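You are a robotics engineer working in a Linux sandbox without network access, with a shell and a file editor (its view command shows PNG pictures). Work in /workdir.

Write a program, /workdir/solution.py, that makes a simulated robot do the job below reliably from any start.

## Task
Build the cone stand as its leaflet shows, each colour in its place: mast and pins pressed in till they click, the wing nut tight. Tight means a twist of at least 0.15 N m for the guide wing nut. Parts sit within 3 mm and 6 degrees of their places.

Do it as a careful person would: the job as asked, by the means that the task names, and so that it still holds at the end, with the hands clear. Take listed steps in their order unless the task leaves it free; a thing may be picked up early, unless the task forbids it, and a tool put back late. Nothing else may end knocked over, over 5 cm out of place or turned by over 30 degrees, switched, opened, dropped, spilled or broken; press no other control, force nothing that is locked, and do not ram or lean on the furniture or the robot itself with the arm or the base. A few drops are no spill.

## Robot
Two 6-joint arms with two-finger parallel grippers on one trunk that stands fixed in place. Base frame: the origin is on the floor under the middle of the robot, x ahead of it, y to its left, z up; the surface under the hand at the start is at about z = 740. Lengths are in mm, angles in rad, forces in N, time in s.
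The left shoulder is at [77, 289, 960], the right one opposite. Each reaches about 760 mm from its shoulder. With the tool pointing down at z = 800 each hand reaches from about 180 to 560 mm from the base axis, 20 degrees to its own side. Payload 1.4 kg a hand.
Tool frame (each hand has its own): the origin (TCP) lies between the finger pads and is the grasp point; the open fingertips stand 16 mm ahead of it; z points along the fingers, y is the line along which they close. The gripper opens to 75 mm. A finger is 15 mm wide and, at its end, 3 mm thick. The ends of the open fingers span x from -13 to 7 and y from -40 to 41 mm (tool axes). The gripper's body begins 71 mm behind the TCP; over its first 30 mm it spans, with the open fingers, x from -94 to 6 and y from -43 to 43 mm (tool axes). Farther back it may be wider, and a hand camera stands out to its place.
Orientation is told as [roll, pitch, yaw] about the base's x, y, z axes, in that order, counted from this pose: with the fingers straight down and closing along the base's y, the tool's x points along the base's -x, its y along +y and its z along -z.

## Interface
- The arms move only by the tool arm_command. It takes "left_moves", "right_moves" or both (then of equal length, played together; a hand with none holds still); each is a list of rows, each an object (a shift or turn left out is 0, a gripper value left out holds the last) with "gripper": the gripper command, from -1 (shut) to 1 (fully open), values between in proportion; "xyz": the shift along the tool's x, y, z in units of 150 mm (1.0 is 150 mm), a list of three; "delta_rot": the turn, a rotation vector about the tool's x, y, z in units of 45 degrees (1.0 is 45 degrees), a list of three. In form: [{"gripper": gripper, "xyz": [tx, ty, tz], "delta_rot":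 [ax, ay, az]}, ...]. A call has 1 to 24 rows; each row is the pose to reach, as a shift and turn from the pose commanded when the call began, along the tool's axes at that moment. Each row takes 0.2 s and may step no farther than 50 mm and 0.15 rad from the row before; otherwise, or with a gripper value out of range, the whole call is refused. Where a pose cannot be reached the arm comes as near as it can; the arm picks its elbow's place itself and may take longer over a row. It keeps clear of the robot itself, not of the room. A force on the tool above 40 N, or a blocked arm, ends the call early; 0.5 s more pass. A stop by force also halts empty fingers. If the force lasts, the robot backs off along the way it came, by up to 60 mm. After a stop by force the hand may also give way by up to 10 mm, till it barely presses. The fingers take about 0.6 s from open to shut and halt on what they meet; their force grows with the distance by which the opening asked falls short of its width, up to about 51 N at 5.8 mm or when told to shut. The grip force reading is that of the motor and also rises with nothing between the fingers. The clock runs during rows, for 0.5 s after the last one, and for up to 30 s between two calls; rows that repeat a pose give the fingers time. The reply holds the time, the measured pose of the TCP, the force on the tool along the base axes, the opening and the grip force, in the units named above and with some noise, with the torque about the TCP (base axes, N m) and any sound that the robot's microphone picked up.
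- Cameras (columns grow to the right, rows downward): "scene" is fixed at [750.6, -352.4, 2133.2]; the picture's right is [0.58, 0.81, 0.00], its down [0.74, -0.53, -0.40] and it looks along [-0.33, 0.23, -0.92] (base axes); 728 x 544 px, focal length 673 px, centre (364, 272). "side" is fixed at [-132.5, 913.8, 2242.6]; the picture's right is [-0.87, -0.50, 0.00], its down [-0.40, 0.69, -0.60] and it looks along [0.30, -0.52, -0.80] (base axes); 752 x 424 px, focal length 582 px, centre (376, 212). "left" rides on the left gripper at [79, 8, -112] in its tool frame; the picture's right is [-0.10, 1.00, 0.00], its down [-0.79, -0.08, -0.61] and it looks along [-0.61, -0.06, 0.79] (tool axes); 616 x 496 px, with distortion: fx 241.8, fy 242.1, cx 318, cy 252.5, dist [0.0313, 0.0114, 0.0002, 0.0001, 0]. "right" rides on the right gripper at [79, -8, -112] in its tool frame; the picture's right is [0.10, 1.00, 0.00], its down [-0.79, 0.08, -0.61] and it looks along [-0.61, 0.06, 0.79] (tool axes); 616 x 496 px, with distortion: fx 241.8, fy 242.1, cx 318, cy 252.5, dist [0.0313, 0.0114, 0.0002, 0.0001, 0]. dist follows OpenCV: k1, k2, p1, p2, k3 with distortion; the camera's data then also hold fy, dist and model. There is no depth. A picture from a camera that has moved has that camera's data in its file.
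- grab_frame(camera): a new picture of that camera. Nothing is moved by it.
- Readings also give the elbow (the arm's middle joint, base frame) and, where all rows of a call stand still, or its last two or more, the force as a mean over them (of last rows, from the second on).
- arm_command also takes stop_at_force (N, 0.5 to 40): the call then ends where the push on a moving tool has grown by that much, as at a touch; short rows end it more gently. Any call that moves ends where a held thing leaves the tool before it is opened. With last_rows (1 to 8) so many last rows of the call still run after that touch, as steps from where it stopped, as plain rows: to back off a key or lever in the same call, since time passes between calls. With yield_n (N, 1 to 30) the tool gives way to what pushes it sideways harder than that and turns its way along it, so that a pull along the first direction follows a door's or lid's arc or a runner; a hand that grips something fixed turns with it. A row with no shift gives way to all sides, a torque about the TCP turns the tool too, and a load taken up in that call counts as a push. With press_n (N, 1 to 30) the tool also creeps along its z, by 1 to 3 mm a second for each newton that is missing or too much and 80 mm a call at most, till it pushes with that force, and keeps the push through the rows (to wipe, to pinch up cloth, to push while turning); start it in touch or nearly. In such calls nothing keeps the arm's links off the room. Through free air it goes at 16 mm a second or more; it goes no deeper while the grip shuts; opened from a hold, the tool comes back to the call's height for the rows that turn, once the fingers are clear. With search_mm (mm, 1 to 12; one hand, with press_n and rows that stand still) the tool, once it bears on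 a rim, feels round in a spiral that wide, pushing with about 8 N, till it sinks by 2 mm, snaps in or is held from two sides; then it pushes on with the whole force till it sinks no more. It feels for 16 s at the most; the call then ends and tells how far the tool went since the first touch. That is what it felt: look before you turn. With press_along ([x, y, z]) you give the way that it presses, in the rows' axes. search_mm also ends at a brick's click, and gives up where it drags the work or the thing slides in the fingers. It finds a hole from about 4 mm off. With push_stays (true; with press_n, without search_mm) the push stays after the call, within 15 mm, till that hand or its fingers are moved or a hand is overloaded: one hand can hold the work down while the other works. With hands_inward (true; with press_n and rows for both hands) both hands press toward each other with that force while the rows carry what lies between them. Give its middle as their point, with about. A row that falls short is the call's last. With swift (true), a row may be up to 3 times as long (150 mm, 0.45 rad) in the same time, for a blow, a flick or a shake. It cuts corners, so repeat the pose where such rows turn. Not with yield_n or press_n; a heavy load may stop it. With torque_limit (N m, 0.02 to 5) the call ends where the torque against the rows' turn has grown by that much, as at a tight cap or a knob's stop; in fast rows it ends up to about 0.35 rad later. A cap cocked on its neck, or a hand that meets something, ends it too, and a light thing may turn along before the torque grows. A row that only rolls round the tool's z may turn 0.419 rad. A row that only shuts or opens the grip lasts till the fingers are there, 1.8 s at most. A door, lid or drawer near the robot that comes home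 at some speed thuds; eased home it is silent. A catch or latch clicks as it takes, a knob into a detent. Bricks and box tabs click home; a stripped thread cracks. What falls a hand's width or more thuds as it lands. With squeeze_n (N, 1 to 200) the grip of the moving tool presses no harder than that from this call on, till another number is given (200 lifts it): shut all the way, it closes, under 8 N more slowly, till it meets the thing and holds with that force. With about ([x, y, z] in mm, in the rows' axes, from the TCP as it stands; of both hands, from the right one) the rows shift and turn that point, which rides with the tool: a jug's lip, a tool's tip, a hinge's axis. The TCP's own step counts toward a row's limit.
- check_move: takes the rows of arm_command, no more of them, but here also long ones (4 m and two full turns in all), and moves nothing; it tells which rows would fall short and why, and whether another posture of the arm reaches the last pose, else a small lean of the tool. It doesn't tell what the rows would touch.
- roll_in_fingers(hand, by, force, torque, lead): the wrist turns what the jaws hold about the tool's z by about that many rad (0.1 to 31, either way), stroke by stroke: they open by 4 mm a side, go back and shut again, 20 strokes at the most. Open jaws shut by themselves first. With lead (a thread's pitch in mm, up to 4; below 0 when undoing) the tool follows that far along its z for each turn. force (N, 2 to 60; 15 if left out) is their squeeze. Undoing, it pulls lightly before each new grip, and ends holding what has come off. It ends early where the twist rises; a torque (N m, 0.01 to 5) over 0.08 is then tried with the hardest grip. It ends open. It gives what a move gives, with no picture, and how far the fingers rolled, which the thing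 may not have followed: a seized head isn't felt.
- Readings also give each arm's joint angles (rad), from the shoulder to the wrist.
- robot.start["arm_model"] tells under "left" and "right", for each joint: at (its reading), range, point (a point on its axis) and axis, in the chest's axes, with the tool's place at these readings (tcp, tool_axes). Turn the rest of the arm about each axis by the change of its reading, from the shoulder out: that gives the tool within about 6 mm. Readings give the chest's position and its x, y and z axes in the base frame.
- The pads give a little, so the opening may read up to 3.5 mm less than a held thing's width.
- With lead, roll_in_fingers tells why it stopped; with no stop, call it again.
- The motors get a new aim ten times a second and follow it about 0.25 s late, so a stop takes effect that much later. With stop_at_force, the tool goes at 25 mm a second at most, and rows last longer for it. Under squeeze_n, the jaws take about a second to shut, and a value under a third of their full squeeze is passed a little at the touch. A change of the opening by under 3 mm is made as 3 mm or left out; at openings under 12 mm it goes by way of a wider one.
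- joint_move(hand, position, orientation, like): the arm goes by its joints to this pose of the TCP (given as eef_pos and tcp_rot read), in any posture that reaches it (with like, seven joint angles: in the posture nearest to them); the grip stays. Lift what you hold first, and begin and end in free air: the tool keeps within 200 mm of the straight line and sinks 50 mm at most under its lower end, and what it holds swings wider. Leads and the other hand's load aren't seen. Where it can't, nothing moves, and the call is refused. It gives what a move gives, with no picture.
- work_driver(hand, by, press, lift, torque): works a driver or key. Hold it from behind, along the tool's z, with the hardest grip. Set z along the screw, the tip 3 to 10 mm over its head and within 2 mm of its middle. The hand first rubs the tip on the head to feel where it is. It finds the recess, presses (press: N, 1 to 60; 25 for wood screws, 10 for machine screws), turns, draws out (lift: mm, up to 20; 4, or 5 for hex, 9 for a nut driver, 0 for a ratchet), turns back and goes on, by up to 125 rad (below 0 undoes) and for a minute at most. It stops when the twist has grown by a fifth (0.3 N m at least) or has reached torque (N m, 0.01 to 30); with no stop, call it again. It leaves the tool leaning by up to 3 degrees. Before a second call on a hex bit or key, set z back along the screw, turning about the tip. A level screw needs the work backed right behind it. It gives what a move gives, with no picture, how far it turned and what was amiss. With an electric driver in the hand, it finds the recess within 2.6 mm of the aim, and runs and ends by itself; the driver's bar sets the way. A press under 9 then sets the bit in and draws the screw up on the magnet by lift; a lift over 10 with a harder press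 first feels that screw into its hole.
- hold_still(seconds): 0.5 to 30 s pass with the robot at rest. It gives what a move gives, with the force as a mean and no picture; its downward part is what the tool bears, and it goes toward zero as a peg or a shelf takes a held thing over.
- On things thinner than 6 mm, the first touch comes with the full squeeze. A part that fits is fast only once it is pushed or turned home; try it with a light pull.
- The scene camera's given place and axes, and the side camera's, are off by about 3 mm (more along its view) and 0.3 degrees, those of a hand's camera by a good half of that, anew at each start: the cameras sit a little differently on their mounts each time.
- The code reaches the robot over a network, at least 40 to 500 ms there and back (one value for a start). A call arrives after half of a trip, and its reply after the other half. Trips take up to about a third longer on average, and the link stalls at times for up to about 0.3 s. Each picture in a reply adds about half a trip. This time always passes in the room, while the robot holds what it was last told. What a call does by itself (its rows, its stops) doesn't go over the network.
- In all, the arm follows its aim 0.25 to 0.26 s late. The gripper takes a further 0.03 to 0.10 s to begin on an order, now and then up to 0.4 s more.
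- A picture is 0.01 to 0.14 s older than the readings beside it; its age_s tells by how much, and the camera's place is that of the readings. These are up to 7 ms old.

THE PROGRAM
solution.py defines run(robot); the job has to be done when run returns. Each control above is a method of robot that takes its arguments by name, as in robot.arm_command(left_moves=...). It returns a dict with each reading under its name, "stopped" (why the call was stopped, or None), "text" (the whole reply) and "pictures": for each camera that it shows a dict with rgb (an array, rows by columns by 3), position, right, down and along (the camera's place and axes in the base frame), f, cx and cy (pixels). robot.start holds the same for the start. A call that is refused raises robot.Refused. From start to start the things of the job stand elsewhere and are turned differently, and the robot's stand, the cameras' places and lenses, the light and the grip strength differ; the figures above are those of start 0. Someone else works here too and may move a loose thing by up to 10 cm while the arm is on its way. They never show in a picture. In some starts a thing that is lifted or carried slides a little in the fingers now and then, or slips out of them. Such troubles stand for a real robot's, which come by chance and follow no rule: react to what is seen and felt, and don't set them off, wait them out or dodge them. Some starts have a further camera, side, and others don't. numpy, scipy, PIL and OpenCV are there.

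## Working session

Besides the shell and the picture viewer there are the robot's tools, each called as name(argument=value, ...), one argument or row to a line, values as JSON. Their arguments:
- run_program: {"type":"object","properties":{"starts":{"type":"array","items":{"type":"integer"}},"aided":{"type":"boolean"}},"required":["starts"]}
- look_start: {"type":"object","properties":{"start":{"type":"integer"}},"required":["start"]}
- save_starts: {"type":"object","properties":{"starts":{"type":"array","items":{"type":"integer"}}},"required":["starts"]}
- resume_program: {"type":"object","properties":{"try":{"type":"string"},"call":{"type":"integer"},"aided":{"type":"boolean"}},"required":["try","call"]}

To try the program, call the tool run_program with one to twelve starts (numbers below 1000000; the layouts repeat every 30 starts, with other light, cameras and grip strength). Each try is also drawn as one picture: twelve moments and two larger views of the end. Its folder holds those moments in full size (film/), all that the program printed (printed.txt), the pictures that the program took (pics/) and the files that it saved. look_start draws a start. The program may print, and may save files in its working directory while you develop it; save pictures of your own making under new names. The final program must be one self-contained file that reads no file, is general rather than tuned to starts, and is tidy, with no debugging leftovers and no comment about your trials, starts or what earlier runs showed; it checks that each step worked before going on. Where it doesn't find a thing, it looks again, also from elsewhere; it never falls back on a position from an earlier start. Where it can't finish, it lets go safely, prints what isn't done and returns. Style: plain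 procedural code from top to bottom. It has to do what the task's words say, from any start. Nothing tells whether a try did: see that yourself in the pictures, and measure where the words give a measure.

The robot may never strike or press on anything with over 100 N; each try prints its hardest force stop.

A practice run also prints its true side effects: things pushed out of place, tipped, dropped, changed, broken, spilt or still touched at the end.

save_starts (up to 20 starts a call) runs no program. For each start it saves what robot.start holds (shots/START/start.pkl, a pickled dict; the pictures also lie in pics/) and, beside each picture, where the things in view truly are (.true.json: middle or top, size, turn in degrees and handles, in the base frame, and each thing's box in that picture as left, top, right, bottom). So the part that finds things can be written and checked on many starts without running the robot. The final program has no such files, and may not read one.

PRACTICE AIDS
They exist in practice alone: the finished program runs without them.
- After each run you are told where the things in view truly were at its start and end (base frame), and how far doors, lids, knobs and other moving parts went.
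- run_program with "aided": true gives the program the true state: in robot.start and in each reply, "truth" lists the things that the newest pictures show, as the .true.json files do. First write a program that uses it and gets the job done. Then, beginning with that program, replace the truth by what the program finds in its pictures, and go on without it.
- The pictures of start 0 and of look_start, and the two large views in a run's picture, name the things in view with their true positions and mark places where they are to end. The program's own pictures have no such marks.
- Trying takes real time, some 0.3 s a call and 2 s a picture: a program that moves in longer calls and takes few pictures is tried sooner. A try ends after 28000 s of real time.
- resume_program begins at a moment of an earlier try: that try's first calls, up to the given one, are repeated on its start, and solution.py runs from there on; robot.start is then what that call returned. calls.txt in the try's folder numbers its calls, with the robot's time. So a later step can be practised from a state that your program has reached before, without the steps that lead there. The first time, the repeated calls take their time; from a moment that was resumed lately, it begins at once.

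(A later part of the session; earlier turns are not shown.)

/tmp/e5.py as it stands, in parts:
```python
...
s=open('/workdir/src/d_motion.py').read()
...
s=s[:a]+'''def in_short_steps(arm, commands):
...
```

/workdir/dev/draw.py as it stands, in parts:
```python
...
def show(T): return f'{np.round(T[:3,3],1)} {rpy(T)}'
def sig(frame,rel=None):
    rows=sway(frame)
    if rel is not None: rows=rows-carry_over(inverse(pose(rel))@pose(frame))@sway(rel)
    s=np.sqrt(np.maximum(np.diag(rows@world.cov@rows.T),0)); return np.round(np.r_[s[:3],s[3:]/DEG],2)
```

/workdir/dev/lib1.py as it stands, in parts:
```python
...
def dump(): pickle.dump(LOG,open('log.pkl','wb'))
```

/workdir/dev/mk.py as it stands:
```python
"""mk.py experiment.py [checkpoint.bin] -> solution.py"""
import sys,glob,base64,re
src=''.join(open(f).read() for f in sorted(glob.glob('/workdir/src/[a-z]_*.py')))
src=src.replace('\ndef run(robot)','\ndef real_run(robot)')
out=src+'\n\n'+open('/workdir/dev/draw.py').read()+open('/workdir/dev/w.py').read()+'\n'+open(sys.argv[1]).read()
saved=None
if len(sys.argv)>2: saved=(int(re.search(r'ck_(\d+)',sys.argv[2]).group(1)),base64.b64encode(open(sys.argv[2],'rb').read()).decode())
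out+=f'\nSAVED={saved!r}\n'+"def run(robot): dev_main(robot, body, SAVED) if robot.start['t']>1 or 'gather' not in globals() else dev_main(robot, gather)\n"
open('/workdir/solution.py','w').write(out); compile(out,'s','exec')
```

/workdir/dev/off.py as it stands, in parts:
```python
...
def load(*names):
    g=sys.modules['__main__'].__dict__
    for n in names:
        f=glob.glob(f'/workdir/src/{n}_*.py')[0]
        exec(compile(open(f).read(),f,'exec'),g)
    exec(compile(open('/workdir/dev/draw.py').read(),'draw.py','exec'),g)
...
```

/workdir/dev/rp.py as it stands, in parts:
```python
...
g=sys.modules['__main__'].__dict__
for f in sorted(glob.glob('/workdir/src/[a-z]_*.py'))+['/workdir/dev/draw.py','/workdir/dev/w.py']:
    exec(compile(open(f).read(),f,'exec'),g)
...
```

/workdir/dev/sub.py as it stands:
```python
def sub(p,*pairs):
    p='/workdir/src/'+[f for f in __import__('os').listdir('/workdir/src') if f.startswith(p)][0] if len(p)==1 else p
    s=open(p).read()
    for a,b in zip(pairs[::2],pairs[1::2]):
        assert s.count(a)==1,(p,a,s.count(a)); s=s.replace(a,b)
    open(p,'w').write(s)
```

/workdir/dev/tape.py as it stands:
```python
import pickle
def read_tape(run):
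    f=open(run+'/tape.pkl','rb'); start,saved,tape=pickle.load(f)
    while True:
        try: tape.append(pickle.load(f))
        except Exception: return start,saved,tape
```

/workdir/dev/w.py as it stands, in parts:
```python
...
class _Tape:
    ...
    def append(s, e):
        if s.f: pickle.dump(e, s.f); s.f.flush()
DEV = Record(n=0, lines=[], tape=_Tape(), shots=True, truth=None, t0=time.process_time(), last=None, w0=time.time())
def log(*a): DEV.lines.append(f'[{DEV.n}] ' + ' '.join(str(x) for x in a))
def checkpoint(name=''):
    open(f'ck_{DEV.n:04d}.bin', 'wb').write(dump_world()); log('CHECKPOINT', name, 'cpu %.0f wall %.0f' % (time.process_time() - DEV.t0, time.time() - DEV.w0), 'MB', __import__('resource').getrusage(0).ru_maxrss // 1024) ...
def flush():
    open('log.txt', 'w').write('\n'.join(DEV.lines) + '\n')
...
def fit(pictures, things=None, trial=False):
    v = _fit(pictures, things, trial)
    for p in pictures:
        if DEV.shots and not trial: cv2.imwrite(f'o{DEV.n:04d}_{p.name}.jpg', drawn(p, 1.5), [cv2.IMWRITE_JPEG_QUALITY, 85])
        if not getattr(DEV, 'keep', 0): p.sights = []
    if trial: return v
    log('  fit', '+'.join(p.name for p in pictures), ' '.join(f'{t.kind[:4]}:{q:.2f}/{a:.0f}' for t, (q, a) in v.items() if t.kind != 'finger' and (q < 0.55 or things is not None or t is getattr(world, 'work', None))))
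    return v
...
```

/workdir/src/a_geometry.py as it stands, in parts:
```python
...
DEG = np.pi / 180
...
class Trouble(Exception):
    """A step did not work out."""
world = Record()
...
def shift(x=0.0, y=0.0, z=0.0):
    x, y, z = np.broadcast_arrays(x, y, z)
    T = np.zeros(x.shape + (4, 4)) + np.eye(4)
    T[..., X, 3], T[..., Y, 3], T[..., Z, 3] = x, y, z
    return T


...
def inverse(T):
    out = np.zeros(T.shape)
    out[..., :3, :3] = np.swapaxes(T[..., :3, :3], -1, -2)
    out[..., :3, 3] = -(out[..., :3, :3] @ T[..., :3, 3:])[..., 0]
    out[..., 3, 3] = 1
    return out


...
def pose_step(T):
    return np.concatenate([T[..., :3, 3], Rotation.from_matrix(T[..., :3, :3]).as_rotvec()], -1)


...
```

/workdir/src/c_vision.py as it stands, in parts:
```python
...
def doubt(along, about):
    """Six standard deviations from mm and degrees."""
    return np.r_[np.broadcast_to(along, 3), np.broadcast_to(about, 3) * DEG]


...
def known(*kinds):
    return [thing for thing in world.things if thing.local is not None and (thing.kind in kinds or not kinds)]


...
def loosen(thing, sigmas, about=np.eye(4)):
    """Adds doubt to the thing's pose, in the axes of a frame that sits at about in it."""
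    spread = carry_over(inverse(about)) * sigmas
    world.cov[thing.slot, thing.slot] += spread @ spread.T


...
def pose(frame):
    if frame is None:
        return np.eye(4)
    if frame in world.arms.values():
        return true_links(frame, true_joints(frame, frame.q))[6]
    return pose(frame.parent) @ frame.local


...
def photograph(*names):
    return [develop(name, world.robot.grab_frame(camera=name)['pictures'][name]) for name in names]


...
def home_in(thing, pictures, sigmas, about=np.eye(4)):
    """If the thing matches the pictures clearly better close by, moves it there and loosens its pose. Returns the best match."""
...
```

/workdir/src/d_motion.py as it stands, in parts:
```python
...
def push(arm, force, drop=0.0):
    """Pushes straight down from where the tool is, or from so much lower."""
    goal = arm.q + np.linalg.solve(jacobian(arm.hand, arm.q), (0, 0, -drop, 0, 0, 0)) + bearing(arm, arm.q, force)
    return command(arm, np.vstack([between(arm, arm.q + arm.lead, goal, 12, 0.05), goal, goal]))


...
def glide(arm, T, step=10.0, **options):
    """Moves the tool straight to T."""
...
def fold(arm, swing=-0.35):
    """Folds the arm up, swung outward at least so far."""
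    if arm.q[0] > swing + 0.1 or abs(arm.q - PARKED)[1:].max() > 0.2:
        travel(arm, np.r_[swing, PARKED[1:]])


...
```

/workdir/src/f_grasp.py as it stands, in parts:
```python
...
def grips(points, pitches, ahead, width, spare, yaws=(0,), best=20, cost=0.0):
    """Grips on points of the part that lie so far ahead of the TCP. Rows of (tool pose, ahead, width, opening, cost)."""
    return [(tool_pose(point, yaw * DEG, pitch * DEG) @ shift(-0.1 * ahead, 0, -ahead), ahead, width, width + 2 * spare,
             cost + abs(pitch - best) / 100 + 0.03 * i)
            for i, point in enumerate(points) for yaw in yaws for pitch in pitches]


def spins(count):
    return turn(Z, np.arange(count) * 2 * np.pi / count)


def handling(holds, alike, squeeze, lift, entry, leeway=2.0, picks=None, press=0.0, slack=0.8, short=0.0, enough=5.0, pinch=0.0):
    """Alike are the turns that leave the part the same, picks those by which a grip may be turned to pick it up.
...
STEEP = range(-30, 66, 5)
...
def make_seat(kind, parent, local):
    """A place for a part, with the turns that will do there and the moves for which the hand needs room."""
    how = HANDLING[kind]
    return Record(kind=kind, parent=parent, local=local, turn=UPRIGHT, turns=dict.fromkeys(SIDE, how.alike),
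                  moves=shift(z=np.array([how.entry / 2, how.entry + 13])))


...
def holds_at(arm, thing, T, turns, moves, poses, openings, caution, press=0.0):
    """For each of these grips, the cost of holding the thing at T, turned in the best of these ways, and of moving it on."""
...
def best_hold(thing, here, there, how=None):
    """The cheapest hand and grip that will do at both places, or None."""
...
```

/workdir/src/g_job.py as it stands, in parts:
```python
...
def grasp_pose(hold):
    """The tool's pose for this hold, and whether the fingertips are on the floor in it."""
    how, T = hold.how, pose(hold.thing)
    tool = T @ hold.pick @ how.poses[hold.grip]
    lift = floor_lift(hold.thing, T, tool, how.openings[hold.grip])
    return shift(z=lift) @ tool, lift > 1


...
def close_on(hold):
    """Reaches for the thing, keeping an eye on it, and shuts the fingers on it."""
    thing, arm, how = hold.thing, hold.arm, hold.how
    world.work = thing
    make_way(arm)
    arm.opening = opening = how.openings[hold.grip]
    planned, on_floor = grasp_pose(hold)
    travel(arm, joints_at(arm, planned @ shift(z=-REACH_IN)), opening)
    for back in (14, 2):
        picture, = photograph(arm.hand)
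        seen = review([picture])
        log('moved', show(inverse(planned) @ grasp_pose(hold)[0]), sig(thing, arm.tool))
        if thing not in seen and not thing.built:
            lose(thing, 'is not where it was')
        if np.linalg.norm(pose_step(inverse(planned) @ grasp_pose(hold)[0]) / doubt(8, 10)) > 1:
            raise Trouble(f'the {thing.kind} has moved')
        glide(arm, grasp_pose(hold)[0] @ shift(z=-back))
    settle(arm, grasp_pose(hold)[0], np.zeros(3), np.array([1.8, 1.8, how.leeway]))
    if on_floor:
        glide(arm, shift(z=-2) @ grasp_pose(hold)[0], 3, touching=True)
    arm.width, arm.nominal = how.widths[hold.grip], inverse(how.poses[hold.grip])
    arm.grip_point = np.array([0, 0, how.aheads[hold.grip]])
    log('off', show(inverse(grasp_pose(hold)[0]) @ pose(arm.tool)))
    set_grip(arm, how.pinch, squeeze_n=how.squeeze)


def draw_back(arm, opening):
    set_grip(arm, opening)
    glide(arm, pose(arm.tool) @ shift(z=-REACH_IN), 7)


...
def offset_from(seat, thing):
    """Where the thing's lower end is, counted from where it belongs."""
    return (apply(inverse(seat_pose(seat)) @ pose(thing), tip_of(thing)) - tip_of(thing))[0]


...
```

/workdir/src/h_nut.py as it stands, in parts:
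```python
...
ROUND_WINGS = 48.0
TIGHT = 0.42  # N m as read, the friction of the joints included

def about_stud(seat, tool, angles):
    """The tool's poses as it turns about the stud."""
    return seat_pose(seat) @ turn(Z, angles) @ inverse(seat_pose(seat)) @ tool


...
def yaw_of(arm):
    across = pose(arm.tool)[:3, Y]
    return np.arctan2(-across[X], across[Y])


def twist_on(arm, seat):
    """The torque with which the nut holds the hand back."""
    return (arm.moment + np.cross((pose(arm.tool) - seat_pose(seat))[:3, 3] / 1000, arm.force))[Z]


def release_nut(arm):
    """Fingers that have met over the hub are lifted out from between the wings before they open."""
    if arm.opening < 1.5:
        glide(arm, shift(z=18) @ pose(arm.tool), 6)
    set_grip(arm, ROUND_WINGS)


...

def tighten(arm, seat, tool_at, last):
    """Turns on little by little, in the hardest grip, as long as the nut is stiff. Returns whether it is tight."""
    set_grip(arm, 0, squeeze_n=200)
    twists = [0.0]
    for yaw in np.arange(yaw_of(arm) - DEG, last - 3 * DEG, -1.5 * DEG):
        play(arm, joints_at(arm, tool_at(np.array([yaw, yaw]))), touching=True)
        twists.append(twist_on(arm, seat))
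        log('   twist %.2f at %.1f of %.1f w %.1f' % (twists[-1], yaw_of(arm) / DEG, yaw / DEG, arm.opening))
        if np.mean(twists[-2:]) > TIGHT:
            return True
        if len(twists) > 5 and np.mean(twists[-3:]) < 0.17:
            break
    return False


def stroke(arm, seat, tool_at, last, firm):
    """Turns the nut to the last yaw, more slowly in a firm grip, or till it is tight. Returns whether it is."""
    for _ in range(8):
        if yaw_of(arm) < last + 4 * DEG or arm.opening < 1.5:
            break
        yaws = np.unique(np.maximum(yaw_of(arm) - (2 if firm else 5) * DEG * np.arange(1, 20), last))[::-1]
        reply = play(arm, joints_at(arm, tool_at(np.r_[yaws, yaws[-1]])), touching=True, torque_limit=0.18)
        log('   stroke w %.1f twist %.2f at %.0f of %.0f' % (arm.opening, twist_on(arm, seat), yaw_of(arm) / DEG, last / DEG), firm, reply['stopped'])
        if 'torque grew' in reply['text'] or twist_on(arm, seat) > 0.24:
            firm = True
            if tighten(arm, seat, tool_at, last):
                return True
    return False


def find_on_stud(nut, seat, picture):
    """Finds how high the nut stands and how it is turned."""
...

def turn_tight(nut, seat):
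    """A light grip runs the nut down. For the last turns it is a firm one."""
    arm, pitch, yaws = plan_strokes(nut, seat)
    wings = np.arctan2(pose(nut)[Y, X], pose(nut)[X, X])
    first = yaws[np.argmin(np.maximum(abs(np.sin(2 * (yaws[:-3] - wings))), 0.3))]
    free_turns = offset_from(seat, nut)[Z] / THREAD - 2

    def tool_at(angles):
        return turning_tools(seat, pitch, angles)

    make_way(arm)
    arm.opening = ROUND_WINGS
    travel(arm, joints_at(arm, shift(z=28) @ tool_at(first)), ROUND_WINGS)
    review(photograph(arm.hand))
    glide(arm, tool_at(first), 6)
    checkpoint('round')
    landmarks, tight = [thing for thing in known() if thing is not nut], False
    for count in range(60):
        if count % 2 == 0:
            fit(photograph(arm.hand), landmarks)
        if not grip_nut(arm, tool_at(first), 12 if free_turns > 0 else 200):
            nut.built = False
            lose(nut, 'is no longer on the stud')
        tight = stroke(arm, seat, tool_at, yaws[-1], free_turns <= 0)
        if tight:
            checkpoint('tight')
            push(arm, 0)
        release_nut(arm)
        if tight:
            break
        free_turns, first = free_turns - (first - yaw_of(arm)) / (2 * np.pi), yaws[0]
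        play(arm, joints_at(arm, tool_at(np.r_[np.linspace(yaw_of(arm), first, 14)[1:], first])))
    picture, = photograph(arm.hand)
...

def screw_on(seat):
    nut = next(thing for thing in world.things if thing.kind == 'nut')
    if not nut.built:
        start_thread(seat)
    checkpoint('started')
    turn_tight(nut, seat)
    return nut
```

```bash
cd /workdir; sed -n '/^\[880\]/,/^\[979\]/p' runs/036_start62/log.txt | grep -E "stroke|twist|fit" | cut -c1-90 | awk '/twist/&&!/stroke/{printf "%s@%s ",$3,$5; next}{print "\n"$0}' | grep -v '^$'; grep -h "CONFIRM mast" runs/03[3-6]*/log.txt | cut -c1-110
```

```text
[881]   fit right mast:0.78/81 guid:0.79/268 gold:0.72/194 blue:0.46/66 wash:0.89/10
[883]    stroke w 33.5 twist 0.07 at 37 of -15 True False
[884]    stroke w 33.2 twist 0.10 at -0 of -15 True False
[885]    stroke w 12.7 twist 0.09 at -15 of -15 True False
[889]    stroke w 33.5 twist 0.03 at 38 of -15 True False
[890]    stroke w 33.5 twist 0.10 at -0 of -15 True False
[891]    stroke w 12.4 twist 0.02 at -15 of -15 True stopped in row 9 (right hand): the he
[894]   fit right base:0.78/7 mast:0.77/86 guid:0.80/230 gold:0.72/192 blue:0.47/89 wash:0
[899]    stroke w 33.5 twist 0.08 at 37 of -15 True False
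[900]    stroke w 33.5 twist 0.09 at -0 of -15 True False
[901]    stroke w 33.5 twist 0.09 at -15 of -15 True False
[907]    stroke w 12.7 twist 0.08 at 38 of -15 True False
[908]    stroke w 12.7 twist 0.08 at -0 of -15 True False
[909]    stroke w 12.7 twist 0.13 at -15 of -15 True False
[912]   fit right mast:0.79/78 guid:0.76/296 gold:0.72/195 blue:0.46/56 wash:0.88/11
[917]    stroke w 33.2 twist 0.05 at 37 of -15 True False
[918]    stroke w 12.4 twist 0.07 at -1 of -15 True False
[919]    stroke w 12.4 twist 0.07 at -15 of -15 True False
[923]    stroke w 33.8 twist -0.08 at 71 of -15 True stopped in row 3 (right hand): the to
0.06@69.9 0.04@68.9 0.05@67.5 0.05@66.0 0.00@64.5 
[930]    stroke w 33.5 twist 0.05 at 27 of -15 True False
[931]    stroke w 12.4 twist 0.09 at -10 of -15 True False
[932]    stroke w 12.4 twist 0.06 at -14 of -15 True False
[935]   fit right mast:0.77/84 guid:0.69/262 gold:0.74/192 blue:0.41/76 wash:0.86/12
[940]    stroke w 33.8 twist 0.07 at 37 of -15 True False
[941]    stroke w 33.5 twist 0.10 at -1 of -15 True False
[942]    stroke w 33.5 twist 0.07 at -14 of -15 True False
[947]    stroke w 12.4 twist 0.07 at 38 of -15 True False
[948]    stroke w 12.4 twist 0.17 at -0 of -15 True False
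[949]    stroke w 12.4 twist 0.12 at -14 of -15 True False
[952]   fit right mast:0.80/80 guid:0.46/283 gold:0.73/194 blue:0.43/60 wash:0.90/12
[954]    stroke w 33.5 twist 0.05 at 37 of -15 True False
[955]    stroke w 33.2 twist 0.06 at 0 of -15 True False
[956]    stroke w 33.2 twist 0.09 at -14 of -15 True False
[961]    stroke w 33.8 twist 0.08 at 38 of -15 True False
[962]    stroke w 12.4 twist 0.04 at 0 of -15 True False
[963]    stroke w 12.4 twist 0.08 at -15 of -15 True False
[966]   fit right mast:0.80/81 guid:0.35/268 gold:0.72/193 blue:0.47/68 wash:0.86/12
[968]    stroke w 33.8 twist 0.02 at 63 of -15 True stopped in row 7 (right hand): the tor
0.15@62.4 0.15@61.1 0.16@59.5 0.25@57.8 0.24@56.6 0.23@55.4 0.26@53.8 0.21@52.4 0.24@50.7 
[63] CONFIRM mast 0.84/91 0.57 [0.3 0.3 0.7] [-0.1  0.   0.5] [0.46 0.44 0.57 0.23 0.47 1.14]
[71] CONFIRM mast 0.86/110 0.60 [ 0.7 -0.3 -0.1] [-0.2  0.1 -1.2] [0.41 0.46 0.57 0.35 0.2  1.13]
[71] CONFIRM mast 0.84/73 0.26 [ 0.  -0.2 -0. ] [0.  0.1 0.1] [0.4  0.3  0.5  0.18 0.91 0.99]
[58] CONFIRM mast 0.86/99 0.13 [ 0.1 -0.5  0. ] [ 0.1  0.4 -0.7] [0.46 0.44 0.57 0.25 0.57 1.13]
[68] CONFIRM mast 0.85/59 0.26 [ 0.2  0.1 -0.4] [ 0.   0.2 -0.1] [0.47 0.32 0.58 0.19 1.07 1.15]
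[71] CONFIRM mast 0.89/62 0.24 [ 0.  -0.2 -0. ] [-0.2  0.2  0.1] [0.4  0.33 0.5  0.2  0.94 0.99]
[71] CONFIRM mast 0.87/88 0.50 [-0.2  0.2  0.2] [ 1.2  0.3 -0.3] [0.39 0.46 0.58 0.48 0.2  1.16]
[62] CONFIRM mast 0.76/104 -0.49 [ 0.5 -0.1 -0.2] [ 1.9 -0.1 -0.4] [0.44 0.46 0.58 0.45 0.28 1.15]
[60] CONFIRM mast 0.85/101 0.52 [ 0.2 -0.7  0.3] [-0.2 -0.2  0.3] [0.46 0.44 0.57 0.23 0.48 1.13]
[63] CONFIRM mast 0.81/93 0.24 [ 0.1 -0.3  0.6] [-0.  -0.1  1. ] [0.46 0.44 0.57 0.26 0.48 1.14]
[64] CONFIRM mast 0.86/63 0.23 [ 0.   0.1 -0. ] [ 0.2  0.4 -0. ] [0.4  0.32 0.5  0.2  0.95 0.99]
[61] CONFIRM mast 0.89/62 0.19 [ 0.6 -0.8  0.7] [-0.4  0.6 -0.5] [0.47 0.36 0.58 0.21 1.07 1.16]
[65] CONFIRM mast 0.85/83 0.41 [-0.   0.6 -0.2] [-1.   0.4  0.1] [0.38 0.46 0.58 1.02 0.23 1.16]
[58] CONFIRM mast 0.84/97 -0.32 [ 0.2 -0.1 -0.4] [-0.8  0.2 -0.2] [0.39 0.46 0.57 0.42 0.19 1.15]
[60] CONFIRM mast 0.86/87 0.18 [-0.   0.4 -0. ] [-0.  -1.   0.5] [0.46 0.38 0.58 0.2  0.49 1.16]
[61] CONFIRM mast 0.81/106 0.61 [ 0.1 -0.8  0.1] [-0.2 -0.3 -0.2] [0.46 0.44 0.57 0.26 0.62 1.14]
[55] CONFIRM mast 0.65/99 0.13 [-0.2 -0.   0.4] [-0.1 -2.3 -0.1] [0.46 0.44 0.57 0.23 0.5  1.15]
```

```bash
cd /workdir; sed -n '1,215p' src/b_shapes.py | sed -n '95,215p'; sed -n '218,254p' src/b_shapes.py
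```

```text
UPRIGHT, UPSIDE_DOWN, LYING, TIPPED = np.eye(4), turn(X, np.pi), turn(X, np.pi / 2), turn(X, 115 * DEG)


def model(*parts, rests=(UPRIGHT,), layings=None, repeats=1, deck=None):
    """Rests are the ways it can lie, layings those in which it is put down, each with those into which it may tip.
    It looks the same so many times in a turn (0: always). Things may lie on its deck."""
    solids = [solid for part in parts for solid in part.solids]
    corners = np.vstack([c for _, c in solids])
    paint = {}
    for colour, spots in (entry for part in parts for entry in part.paint):
        buried = np.any([(spots[:, :3] @ p[:, :3].T - p[:, 3] + spots[:, 3:] @ p[:, :3].T * 0.3).max(1) < 0 for p, _ in solids], 0)
        paint[colour] = np.vstack([paint.get(colour, np.zeros((0, 6))), spots[~buried]])
    edges = np.vstack([np.zeros((0, 12))] + [e for part in parts for e in part.edges])
    cones = np.array([c for part in parts for c in part.cones]).reshape(-1, 4)
    skin = [corners, edges[::3, :3]]
    skin += [(r0 + u * (r1 - r0)) * round_about(8) + (0, 0, z0 + u * (z1 - z0))
             for z0, r0, z1, r1 in cones for u in np.arange(8, z1 - z0, 8) / (z1 - z0)]
    skin = np.vstack(skin)
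    skin = skin[np.sort(np.unique(np.round(skin / 5), axis=0, return_index=True)[1])]
    middle = (corners.min(0) + corners.max(0)) / 2
    return Record(edges=edges, cones=cones, paint=paint, solids=solids, skin=skin, middle=middle,
                  planes=np.vstack([p for p, _ in solids]), firsts=np.cumsum([0] + [len(p) for p, _ in solids[:-1]]),
                  radius=np.linalg.norm(corners - middle, axis=1).max(), rests=rests, repeats=repeats, deck=deck,
                  layings=layings or [rests[:1]])


PIN_PLACES = (95.0, 0.0, -95.0)
CONE_COLOURS = ('gold', 'blue', 'white')
SOCKET = (75.0, 0.0, 45.0)
MAST_LENGTH = 215.0
TENON_TOP = MAST_LENGTH + 11.7
STUD_TOP = TENON_TOP + 9.5
PIN_TOP = 86.0
WING = [(5.5, 1.8), (17.4, 8.2), (17.3, 17.0), (14.0, 18.4), (10.0, 16.5), (5.5, 4.0)]
FINGER_BACK = [(6, 3.3, 15.5), (6, 7.3, -11), (6, 21.0, -45)]
FINGER_EDGE = [(-3, 0.3, 15.5), (-22, 1.0, -4), (-45, 2.0, -28)]


def spool(colour):
    return model(cone(10, 31.3, 107, 21.6, colour, bore=16), cone(107, 15, 115, 14.7, 'cream', bore=13, rims=(1,)),
                 round_hole(12.3, 115), bulk(cone(0, 27, 10, 27, 'cream')), rests=(UPRIGHT, turn(X, 95.7 * DEG)), repeats=0)


def bands(colour, heights):
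    """Spots of paint round the mast, which tell where it ends."""
    return piece(paint=[(colour, np.vstack([np.c_[5 * round_about(4) + (0, 0, z), round_about(4)] for z in heights]))])


def mast_parts(*shafts):
    """Each shaft is a stretch of the wooden part, with its hidden sides."""
    return (*[box((-4.95, 4.95), (-4.95, 4.95), z, 'cream', hidden) for z, hidden in shafts],
            box((-3.4, 3.4), (-3.4, 3.4), (MAST_LENGTH, TENON_TOP), 'steel', hidden=(0,)),
            cone(TENON_TOP, 2.4, STUD_TOP, 2.4, 'steel', rims=(1,)), bands('cream', (2, 5, MAST_LENGTH - 5, MAST_LENGTH - 2)),
            bands('not cream', (-5, -2, MAST_LENGTH + 2, MAST_LENGTH + 5)))


def felt_pad(squashed=1.0):
    """In the fingers the pad is oval."""
    ring = [cone(0, 27.7, 6, 27.7, 'red', bore=9.85), round_hole(9.85, 6), round_hole(9.85, 0, -1)]
    return model(*[moved(np.diag([1, squashed, 1, 1]), part) if squashed < 1 else part for part in ring], repeats=0)


def halo(half_x, half_y, z):
    """Spots round a metal part that are not of it, so that the edge of something larger is not taken for it."""
    ring = round_about(16) * (half_x, half_y, 0) + (0, 0, z)
    return piece(paint=[('not steel', np.vstack([np.c_[ring, 0 * ring + (0, 0, facing)] for facing in (1, -1)]))])


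def finger():
    edges = [line(np.array(a, float), np.array(b, float), (1, 0, 0), (0, 0, -1))
             for track in (FINGER_BACK, FINGER_EDGE, [FINGER_BACK[0], FINGER_EDGE[0]]) for a, b in zip(track, track[1:])]
    return model(piece(edges), bulk(box((0, 1), (2, 3), (0, 1), 'black')))


def table():
    """Counted from its near left corner."""
    corner, up = np.zeros(3), (0, 0, 1)
    spots = [(u, -9, 0, *up) for u in np.arange(20, 800, 40)] + [(9, -u, 0, *up) for u in np.arange(20, 800, 40)]
    return model(piece([line(corner, np.array(end), up, up) for end in ((830.0, 0, 0), (0, -830.0, 0))], paint=[('table', np.array(spots))]),
                 bulk(box((0, 830), (-1300, 0), (-30, 0), 'table')))


MODELS = {
    'table': table(),
    'leaflet': model(prism([(0, 0), (3, -2), (161, 256), (158, 258)], -205, 205, 'paper'),
                     bulk(prism([(0, 0), (190, 0), (150, 240)], -205, 205, 'paper'))),
    'board': model(box((-150, 150), (-105, 105), (0, 8), 'wood'), box((120, 150), (-100, 100), (8, 22), 'wood', hidden=(0,)),
                   *[bulk(moved(shift(-30, y), cone(8, 8, 23, 8, 'wood'))) for y in (-72, 0, 72)],
                   bulk(moved(shift(-110), cone(8, 4, 22, 3, 'wood'))), deck=(150, 105, 8)),
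    'rack': model(*[box((-57, 57), (y - 5, y + 5), (0, 12), 'wood') for y in (-75, 0, 75)],
                  *[box((37, 49), y, (0, 12), 'wood') for y in ((-70, -5), (5, 70))], deck=(57, 80, 12)),
    'base': model(box((-40, 40), (-145, 145), (0, 20), 'base'), box((40, 100), (-40, 40), (0, 10), 'base', hidden=(3,)),
                  box((63, 87), (-12, 12), (10, 45), 'base'), moved(shift(75), square_hole(5.2, 45)),
                  *[moved(shift(0, y), round_hole(3.1, 20)) for y in PIN_PLACES], deck=(40, 145, 20)),
    'mast': model(*mast_parts(((0, MAST_LENGTH), ())), rests=(LYING,), repeats=4),
    'mast ends': model(*mast_parts(((0, 18), (2,)), ((MAST_LENGTH - 8, MAST_LENGTH), (0,)))),
    'collar': model(box((-13, 13), (-13, 13), (0, 14), 'black'), square_hole(5.5, 14), square_hole(5.5, 0, -1),
                    rests=(UPRIGHT, LYING), layings=[[UPRIGHT], [LYING]], repeats=4),
    'pin': model(cone(0, 9, 8, 9, 'steel', bore=3), cone(8, 2.9, PIN_TOP - 1, 2.9, 'steel', rims=(1,)),
                 bulk(cone(-12, 2.9, 0, 2.9, 'steel')), rests=(turn(X, 94 * DEG),), repeats=0),
    'dish': model(round_hole(43, 9), cone(4, 8.7, 16, 8.7, 'cream', bore=3.2, rims=(1,)), round_hole(3.2, 16),
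                  piece(paint=cone(0, 36, 4, 36, 'cream', bore=9).paint), bulk(cone(0, 36, 4, 39, 'cream')),
                  *[bulk(moved(turn(Z, a), box((37, 42), (-17, 17), (4, 9), 'cream'))) for a in np.arange(8) * np.pi / 4],
                  rests=(UPRIGHT, turn(X, 170 * DEG)), repeats=0),
    'pad': felt_pad(), 'held pad': felt_pad(0.945),
    'holder': model(cone(0, 22.5, 45.5, 17.5, 'green', bore=3.4, rims=(-1,)), cone(45.5, 17.5, 50, 14.1, 'green', bore=3.4, rims=(1,)),
                    round_hole(3.4, 50), round_hole(3.4, 0, -1),
                    rests=(UPRIGHT, turn(X, 97 * DEG), UPSIDE_DOWN), repeats=0),
    'gold': spool('gold'), 'blue': spool('blue'), 'white': spool('white'),
    'guide': model(box((-82, -68), (-108, 108), (0, 8), 'cream'), box((-68, -10), (-6, 6), (0, 8), 'cream', hidden=(1, 3)),
                   box((-10, 10), (-10, 10), (0, 12), 'cream'), square_hole(3.65, 12), square_hole(3.65, 0, -1),
                   *[moved(shift(-75, y), round_hole(4.7, 8)) for y in PIN_PLACES]),
    'washer': model(cone(0, 9, 2, 9, 'brass', bore=3, rims=(1,)), round_hole(3, 2), repeats=0),
    'nut': model(cone(0, 7.1, 8.2, 7.1, 'chrome', bore=3.1), round_hole(3.1, 0, -1), round_hole(3.1, 8.2),
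                 *[moved(turn(Z, a), prism(WING, -2.25, 2.25, 'chrome', hidden=(5,))) for a in (0, np.pi)],
                 halo(23, 15, 0), moved(shift(z=10) @ LYING, halo(24, 17, 0)), repeats=2,
                 layings=[[UPRIGHT], [LYING, TIPPED]],
                 rests=(LYING, UPRIGHT, TIPPED, UPSIDE_DOWN, *LYING @ turn(Z, np.array([-16, -8, 8, 16]) * DEG))),
    'finger': finger(),
    'trunk': model(bulk(box((-80, 160), (-427, 427), (795, 856), 'black')), bulk(box((-90, -5), (-42, 42), (850, 1900), 'black'))),


# ---------------------------------------------------------------- the arms as balls (x, y, z, radius)

def row_of_balls(a, b, radius, count):
    return np.c_[np.linspace(a, b, count), np.full(count, radius)]


def finger_balls():
    rows = []
    for z, radius in ((14.3, 1.7), (10, 2), (5, 2.4), (-1, 2.8), (-8, 3.3), (-16, 4.3), (-26, 6), (-38, 8), (-52, 10)):
        far = np.interp(z, (-48, -40, -28, 16), (-90, -60, -45, -3)) + radius
        y = np.interp(z, (-48, -11, 16), (22.5, 7.4, 3.4)) - radius
        rows.append(row_of_balls((6 - radius, y, z), (far, y, z), radius, int(np.ceil((6 - far) / (2.4 * radius)))))
    return np.vstack(rows)


FINGER_BALLS = finger_balls()
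HAND_BALLS = np.vstack([row_of_balls((-82, y, -75), (-6, y, -75), 14, 5) for y in (-30, -10, 10, 30)]
                       + [row_of_balls((-44, 0, -105), (-44, 0, -185), 34, 4), [(-84, 0, -98, 22)],
                          row_of_balls((-5, -4, -122), (62, -7, -122), 8, 7), row_of_balls((82, -18, -122), (82, 2, -122), 17, 3)])
COLUMN = np.outer((-90, -45, 0), (0, 0, 1.0))
LINK_BALLS = {1: row_of_balls((0, 0, 60), (0, 0, 264), 44, 5),
              2: np.vstack([[(-30, 0, 10, 52)], row_of_balls((-60, 0, 50), (-60, 0, 200), 44, 4), [(-60, 0, 245, 52)]]),
              3: np.array([(-35, 0, 35, 42), (-55, 0, 74, 38), (-82, 0, 74, 38)], float)}


def hand_balls(hand, opening):
    """The fingers, then the rest of the hand, in the tool's frame."""
    one = FINGER_BALLS + (0, opening / 2, 0, 0)
    return np.vstack([one, one * (1, -1, 1, 1), HAND_BALLS * (1, -SIDE[hand], 1, 1)])


def arm_balls(frames):
    """Centres and radii of the balls that stand for the links."""
    return (np.concatenate([apply(frames[link], balls[:, :3]) for link, balls in LINK_BALLS.items()], -2),
            np.concatenate([balls[:, 3] for balls in LINK_BALLS.values()]))
```

```bash
cd /workdir
cat > dev/x17.py <<'E'
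STEM = handling(grips([(-48, 0, 4), (-34, 0, 4)], STEEP, 9, 12, 8, best=40)
                + grips([(-75, y, 4) for y in (-60, 60)], STEEP, 9, 14, 8, yaws=(90, 270), best=40, cost=0.3), spins(1), 200, 0, 0)
def skew_of(guide):
    T = inverse(pose(world.base)) @ pose(guide)
    return np.arctan2(T[Y, X], T[X, X])
def follow_guide(guide, picture):
    loosen(guide, doubt(0, (0.5, 2, 2)))
    home_in(guide, [picture], doubt(0.1, (1, 3, 4)))
    v=fit([picture], [t for t in known() if t.kind != 'nut'])
    log('GUIDE',v.get(guide),show(inverse(pose(world.base))@pose(guide)),sig(guide,world.base))
def body(robot):
    DEV.cap=600
    K=lambda k:[x for x in world.things if x.kind==k][0]
    g,m,nut=K('guide'),K('mast'),K('nut'); arm=world.arms['left']; seat=make_seat('nut',m,shift(z=229))
    push(arm,0); release_nut(arm); p,=photograph('left'); follow_guide(g,p); find_on_stud(nut,seat,p)
    glide(arm,shift(z=28)@pose(arm.tool),6)
    holds={hand: holds_at(a,g,pose(g),STEM.picks,[shift(z=5)],STEM.poses,STEM.openings,1) for hand,a in world.arms.items()}
    hold=best_hold(g,holds,holds,STEM); arm=hold.arm
    log('HOLD',arm.hand,hold.grip,hold.cost,show(grasp_pose(hold)[0]))
    close_on(hold)
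    for target in (4,0):
        start,turned=pose(arm.tool),0
        for i in range(9):
            follow_guide(g,photograph(arm.hand)[0]); skew=skew_of(g)-target*DEG
            if abs(skew)<0.8*DEG: break
            turned-=np.clip(skew,-1.5*DEG,1.5*DEG)
            glide(arm,about_stud(seat,start,turned),touching=True)
            log('  turned %.1f hand %.1f twist %.2f'%(turned/DEG,yaw_of(arm)/DEG,twist_on(arm,seat)))
        push(arm,0)
    draw_back(arm,28); follow_guide(g,photograph(arm.hand)[0])
    checkpoint('straight')
    turn_tight(nut,seat)
    follow_guide(g,photograph('left')[0])
    for a in world.arms.values(): fold(a)
    photograph('scene')
E
python3 dev/mk.py dev/x17.py runs/035_start6/ck_0461.bin
```

```text
(no output)
```

resume_program(
  try="035_start6",
  call=461,
)

```text
start 6: the program ran to its end; ended at 1011 s after 93 calls; force stops 0; side effects: none; picture: runs/038_start6/film.png
truly, at the start (base frame, mm): stand base middle [573.0, 83.0, 762.0], turned -91.0 degrees; cone dish middle [381.0, 305.0, 748.0], turned 8.0 degrees; felt pad middle [465.0, -113.0, 760.0], turned 180.0 degrees; cone holder middle [735.0, -201.0, 765.0], turned 34.0 degrees; topstitch cone middle [521.0, 431.0, 798.0], turned 30.0 degrees; cone dish middle [493.0, 294.0, 748.0], turned -179.0 degrees; felt pad middle [465.0, -185.0, 760.0], turned 180.0 degrees; cone holder middle [479.0, -348.0, 765.0], turned -43.0 degrees; topstitch cone middle [638.0, 453.0, 798.0], turned -137.0 degrees; cone dish middle [617.0, 328.0, 748.0], turned 0.0 degrees; felt pad middle [465.0, -257.0, 760.0], turned 180.0 degrees; cone holder middle [552.0, -310.0, 769.0], turned 21.0 degrees; topstitch cone middle [395.0, 434.0, 798.0], turned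 163.0 degrees; mast collar middle [406.0, -83.0, 755.0], turned -173.0 degrees; thread guide middle [418.0, 116.0, 758.0], turned -87.0 degrees; brass washer middle [385.0, -185.0, 758.0], turned 180.0 degrees
truly, at the end (base frame, mm): stand base middle [573.0, 83.0, 762.0], turned -91.0 degrees; cone dish middle [381.0, 305.0, 748.0], turned 8.0 degrees; felt pad middle [465.0, -113.0, 760.0], turned 180.0 degrees; cone holder middle [735.0, -201.0, 765.0], turned 34.0 degrees; topstitch cone middle [521.0, 431.0, 798.0], turned 30.0 degrees; cone dish middle [493.0, 294.0, 748.0], turned -179.0 degrees; felt pad middle [465.0, -185.0, 760.0], turned 180.0 degrees; cone holder middle [479.0, -348.0, 765.0], turned -43.0 degrees; topstitch cone middle [638.0, 453.0, 798.0], turned -137.0 degrees; cone dish middle [617.0, 328.0, 748.0], turned 0.0 degrees; felt pad middle [465.0, -257.0, 760.0], turned 180.0 degrees; cone holder middle [552.0, -310.0, 769.0], turned 21.0 degrees; topstitch cone middle [395.0, 434.0, 798.0], turned 163.0 degrees; mast collar middle [406.0, -83.0, 755.0], turned -173.0 degrees; thread guide middle [582.0, 83.0, 973.0], turned -91.0 degrees; brass washer middle [618.0, 83.0, 980.0], turned -130.0 degrees
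```

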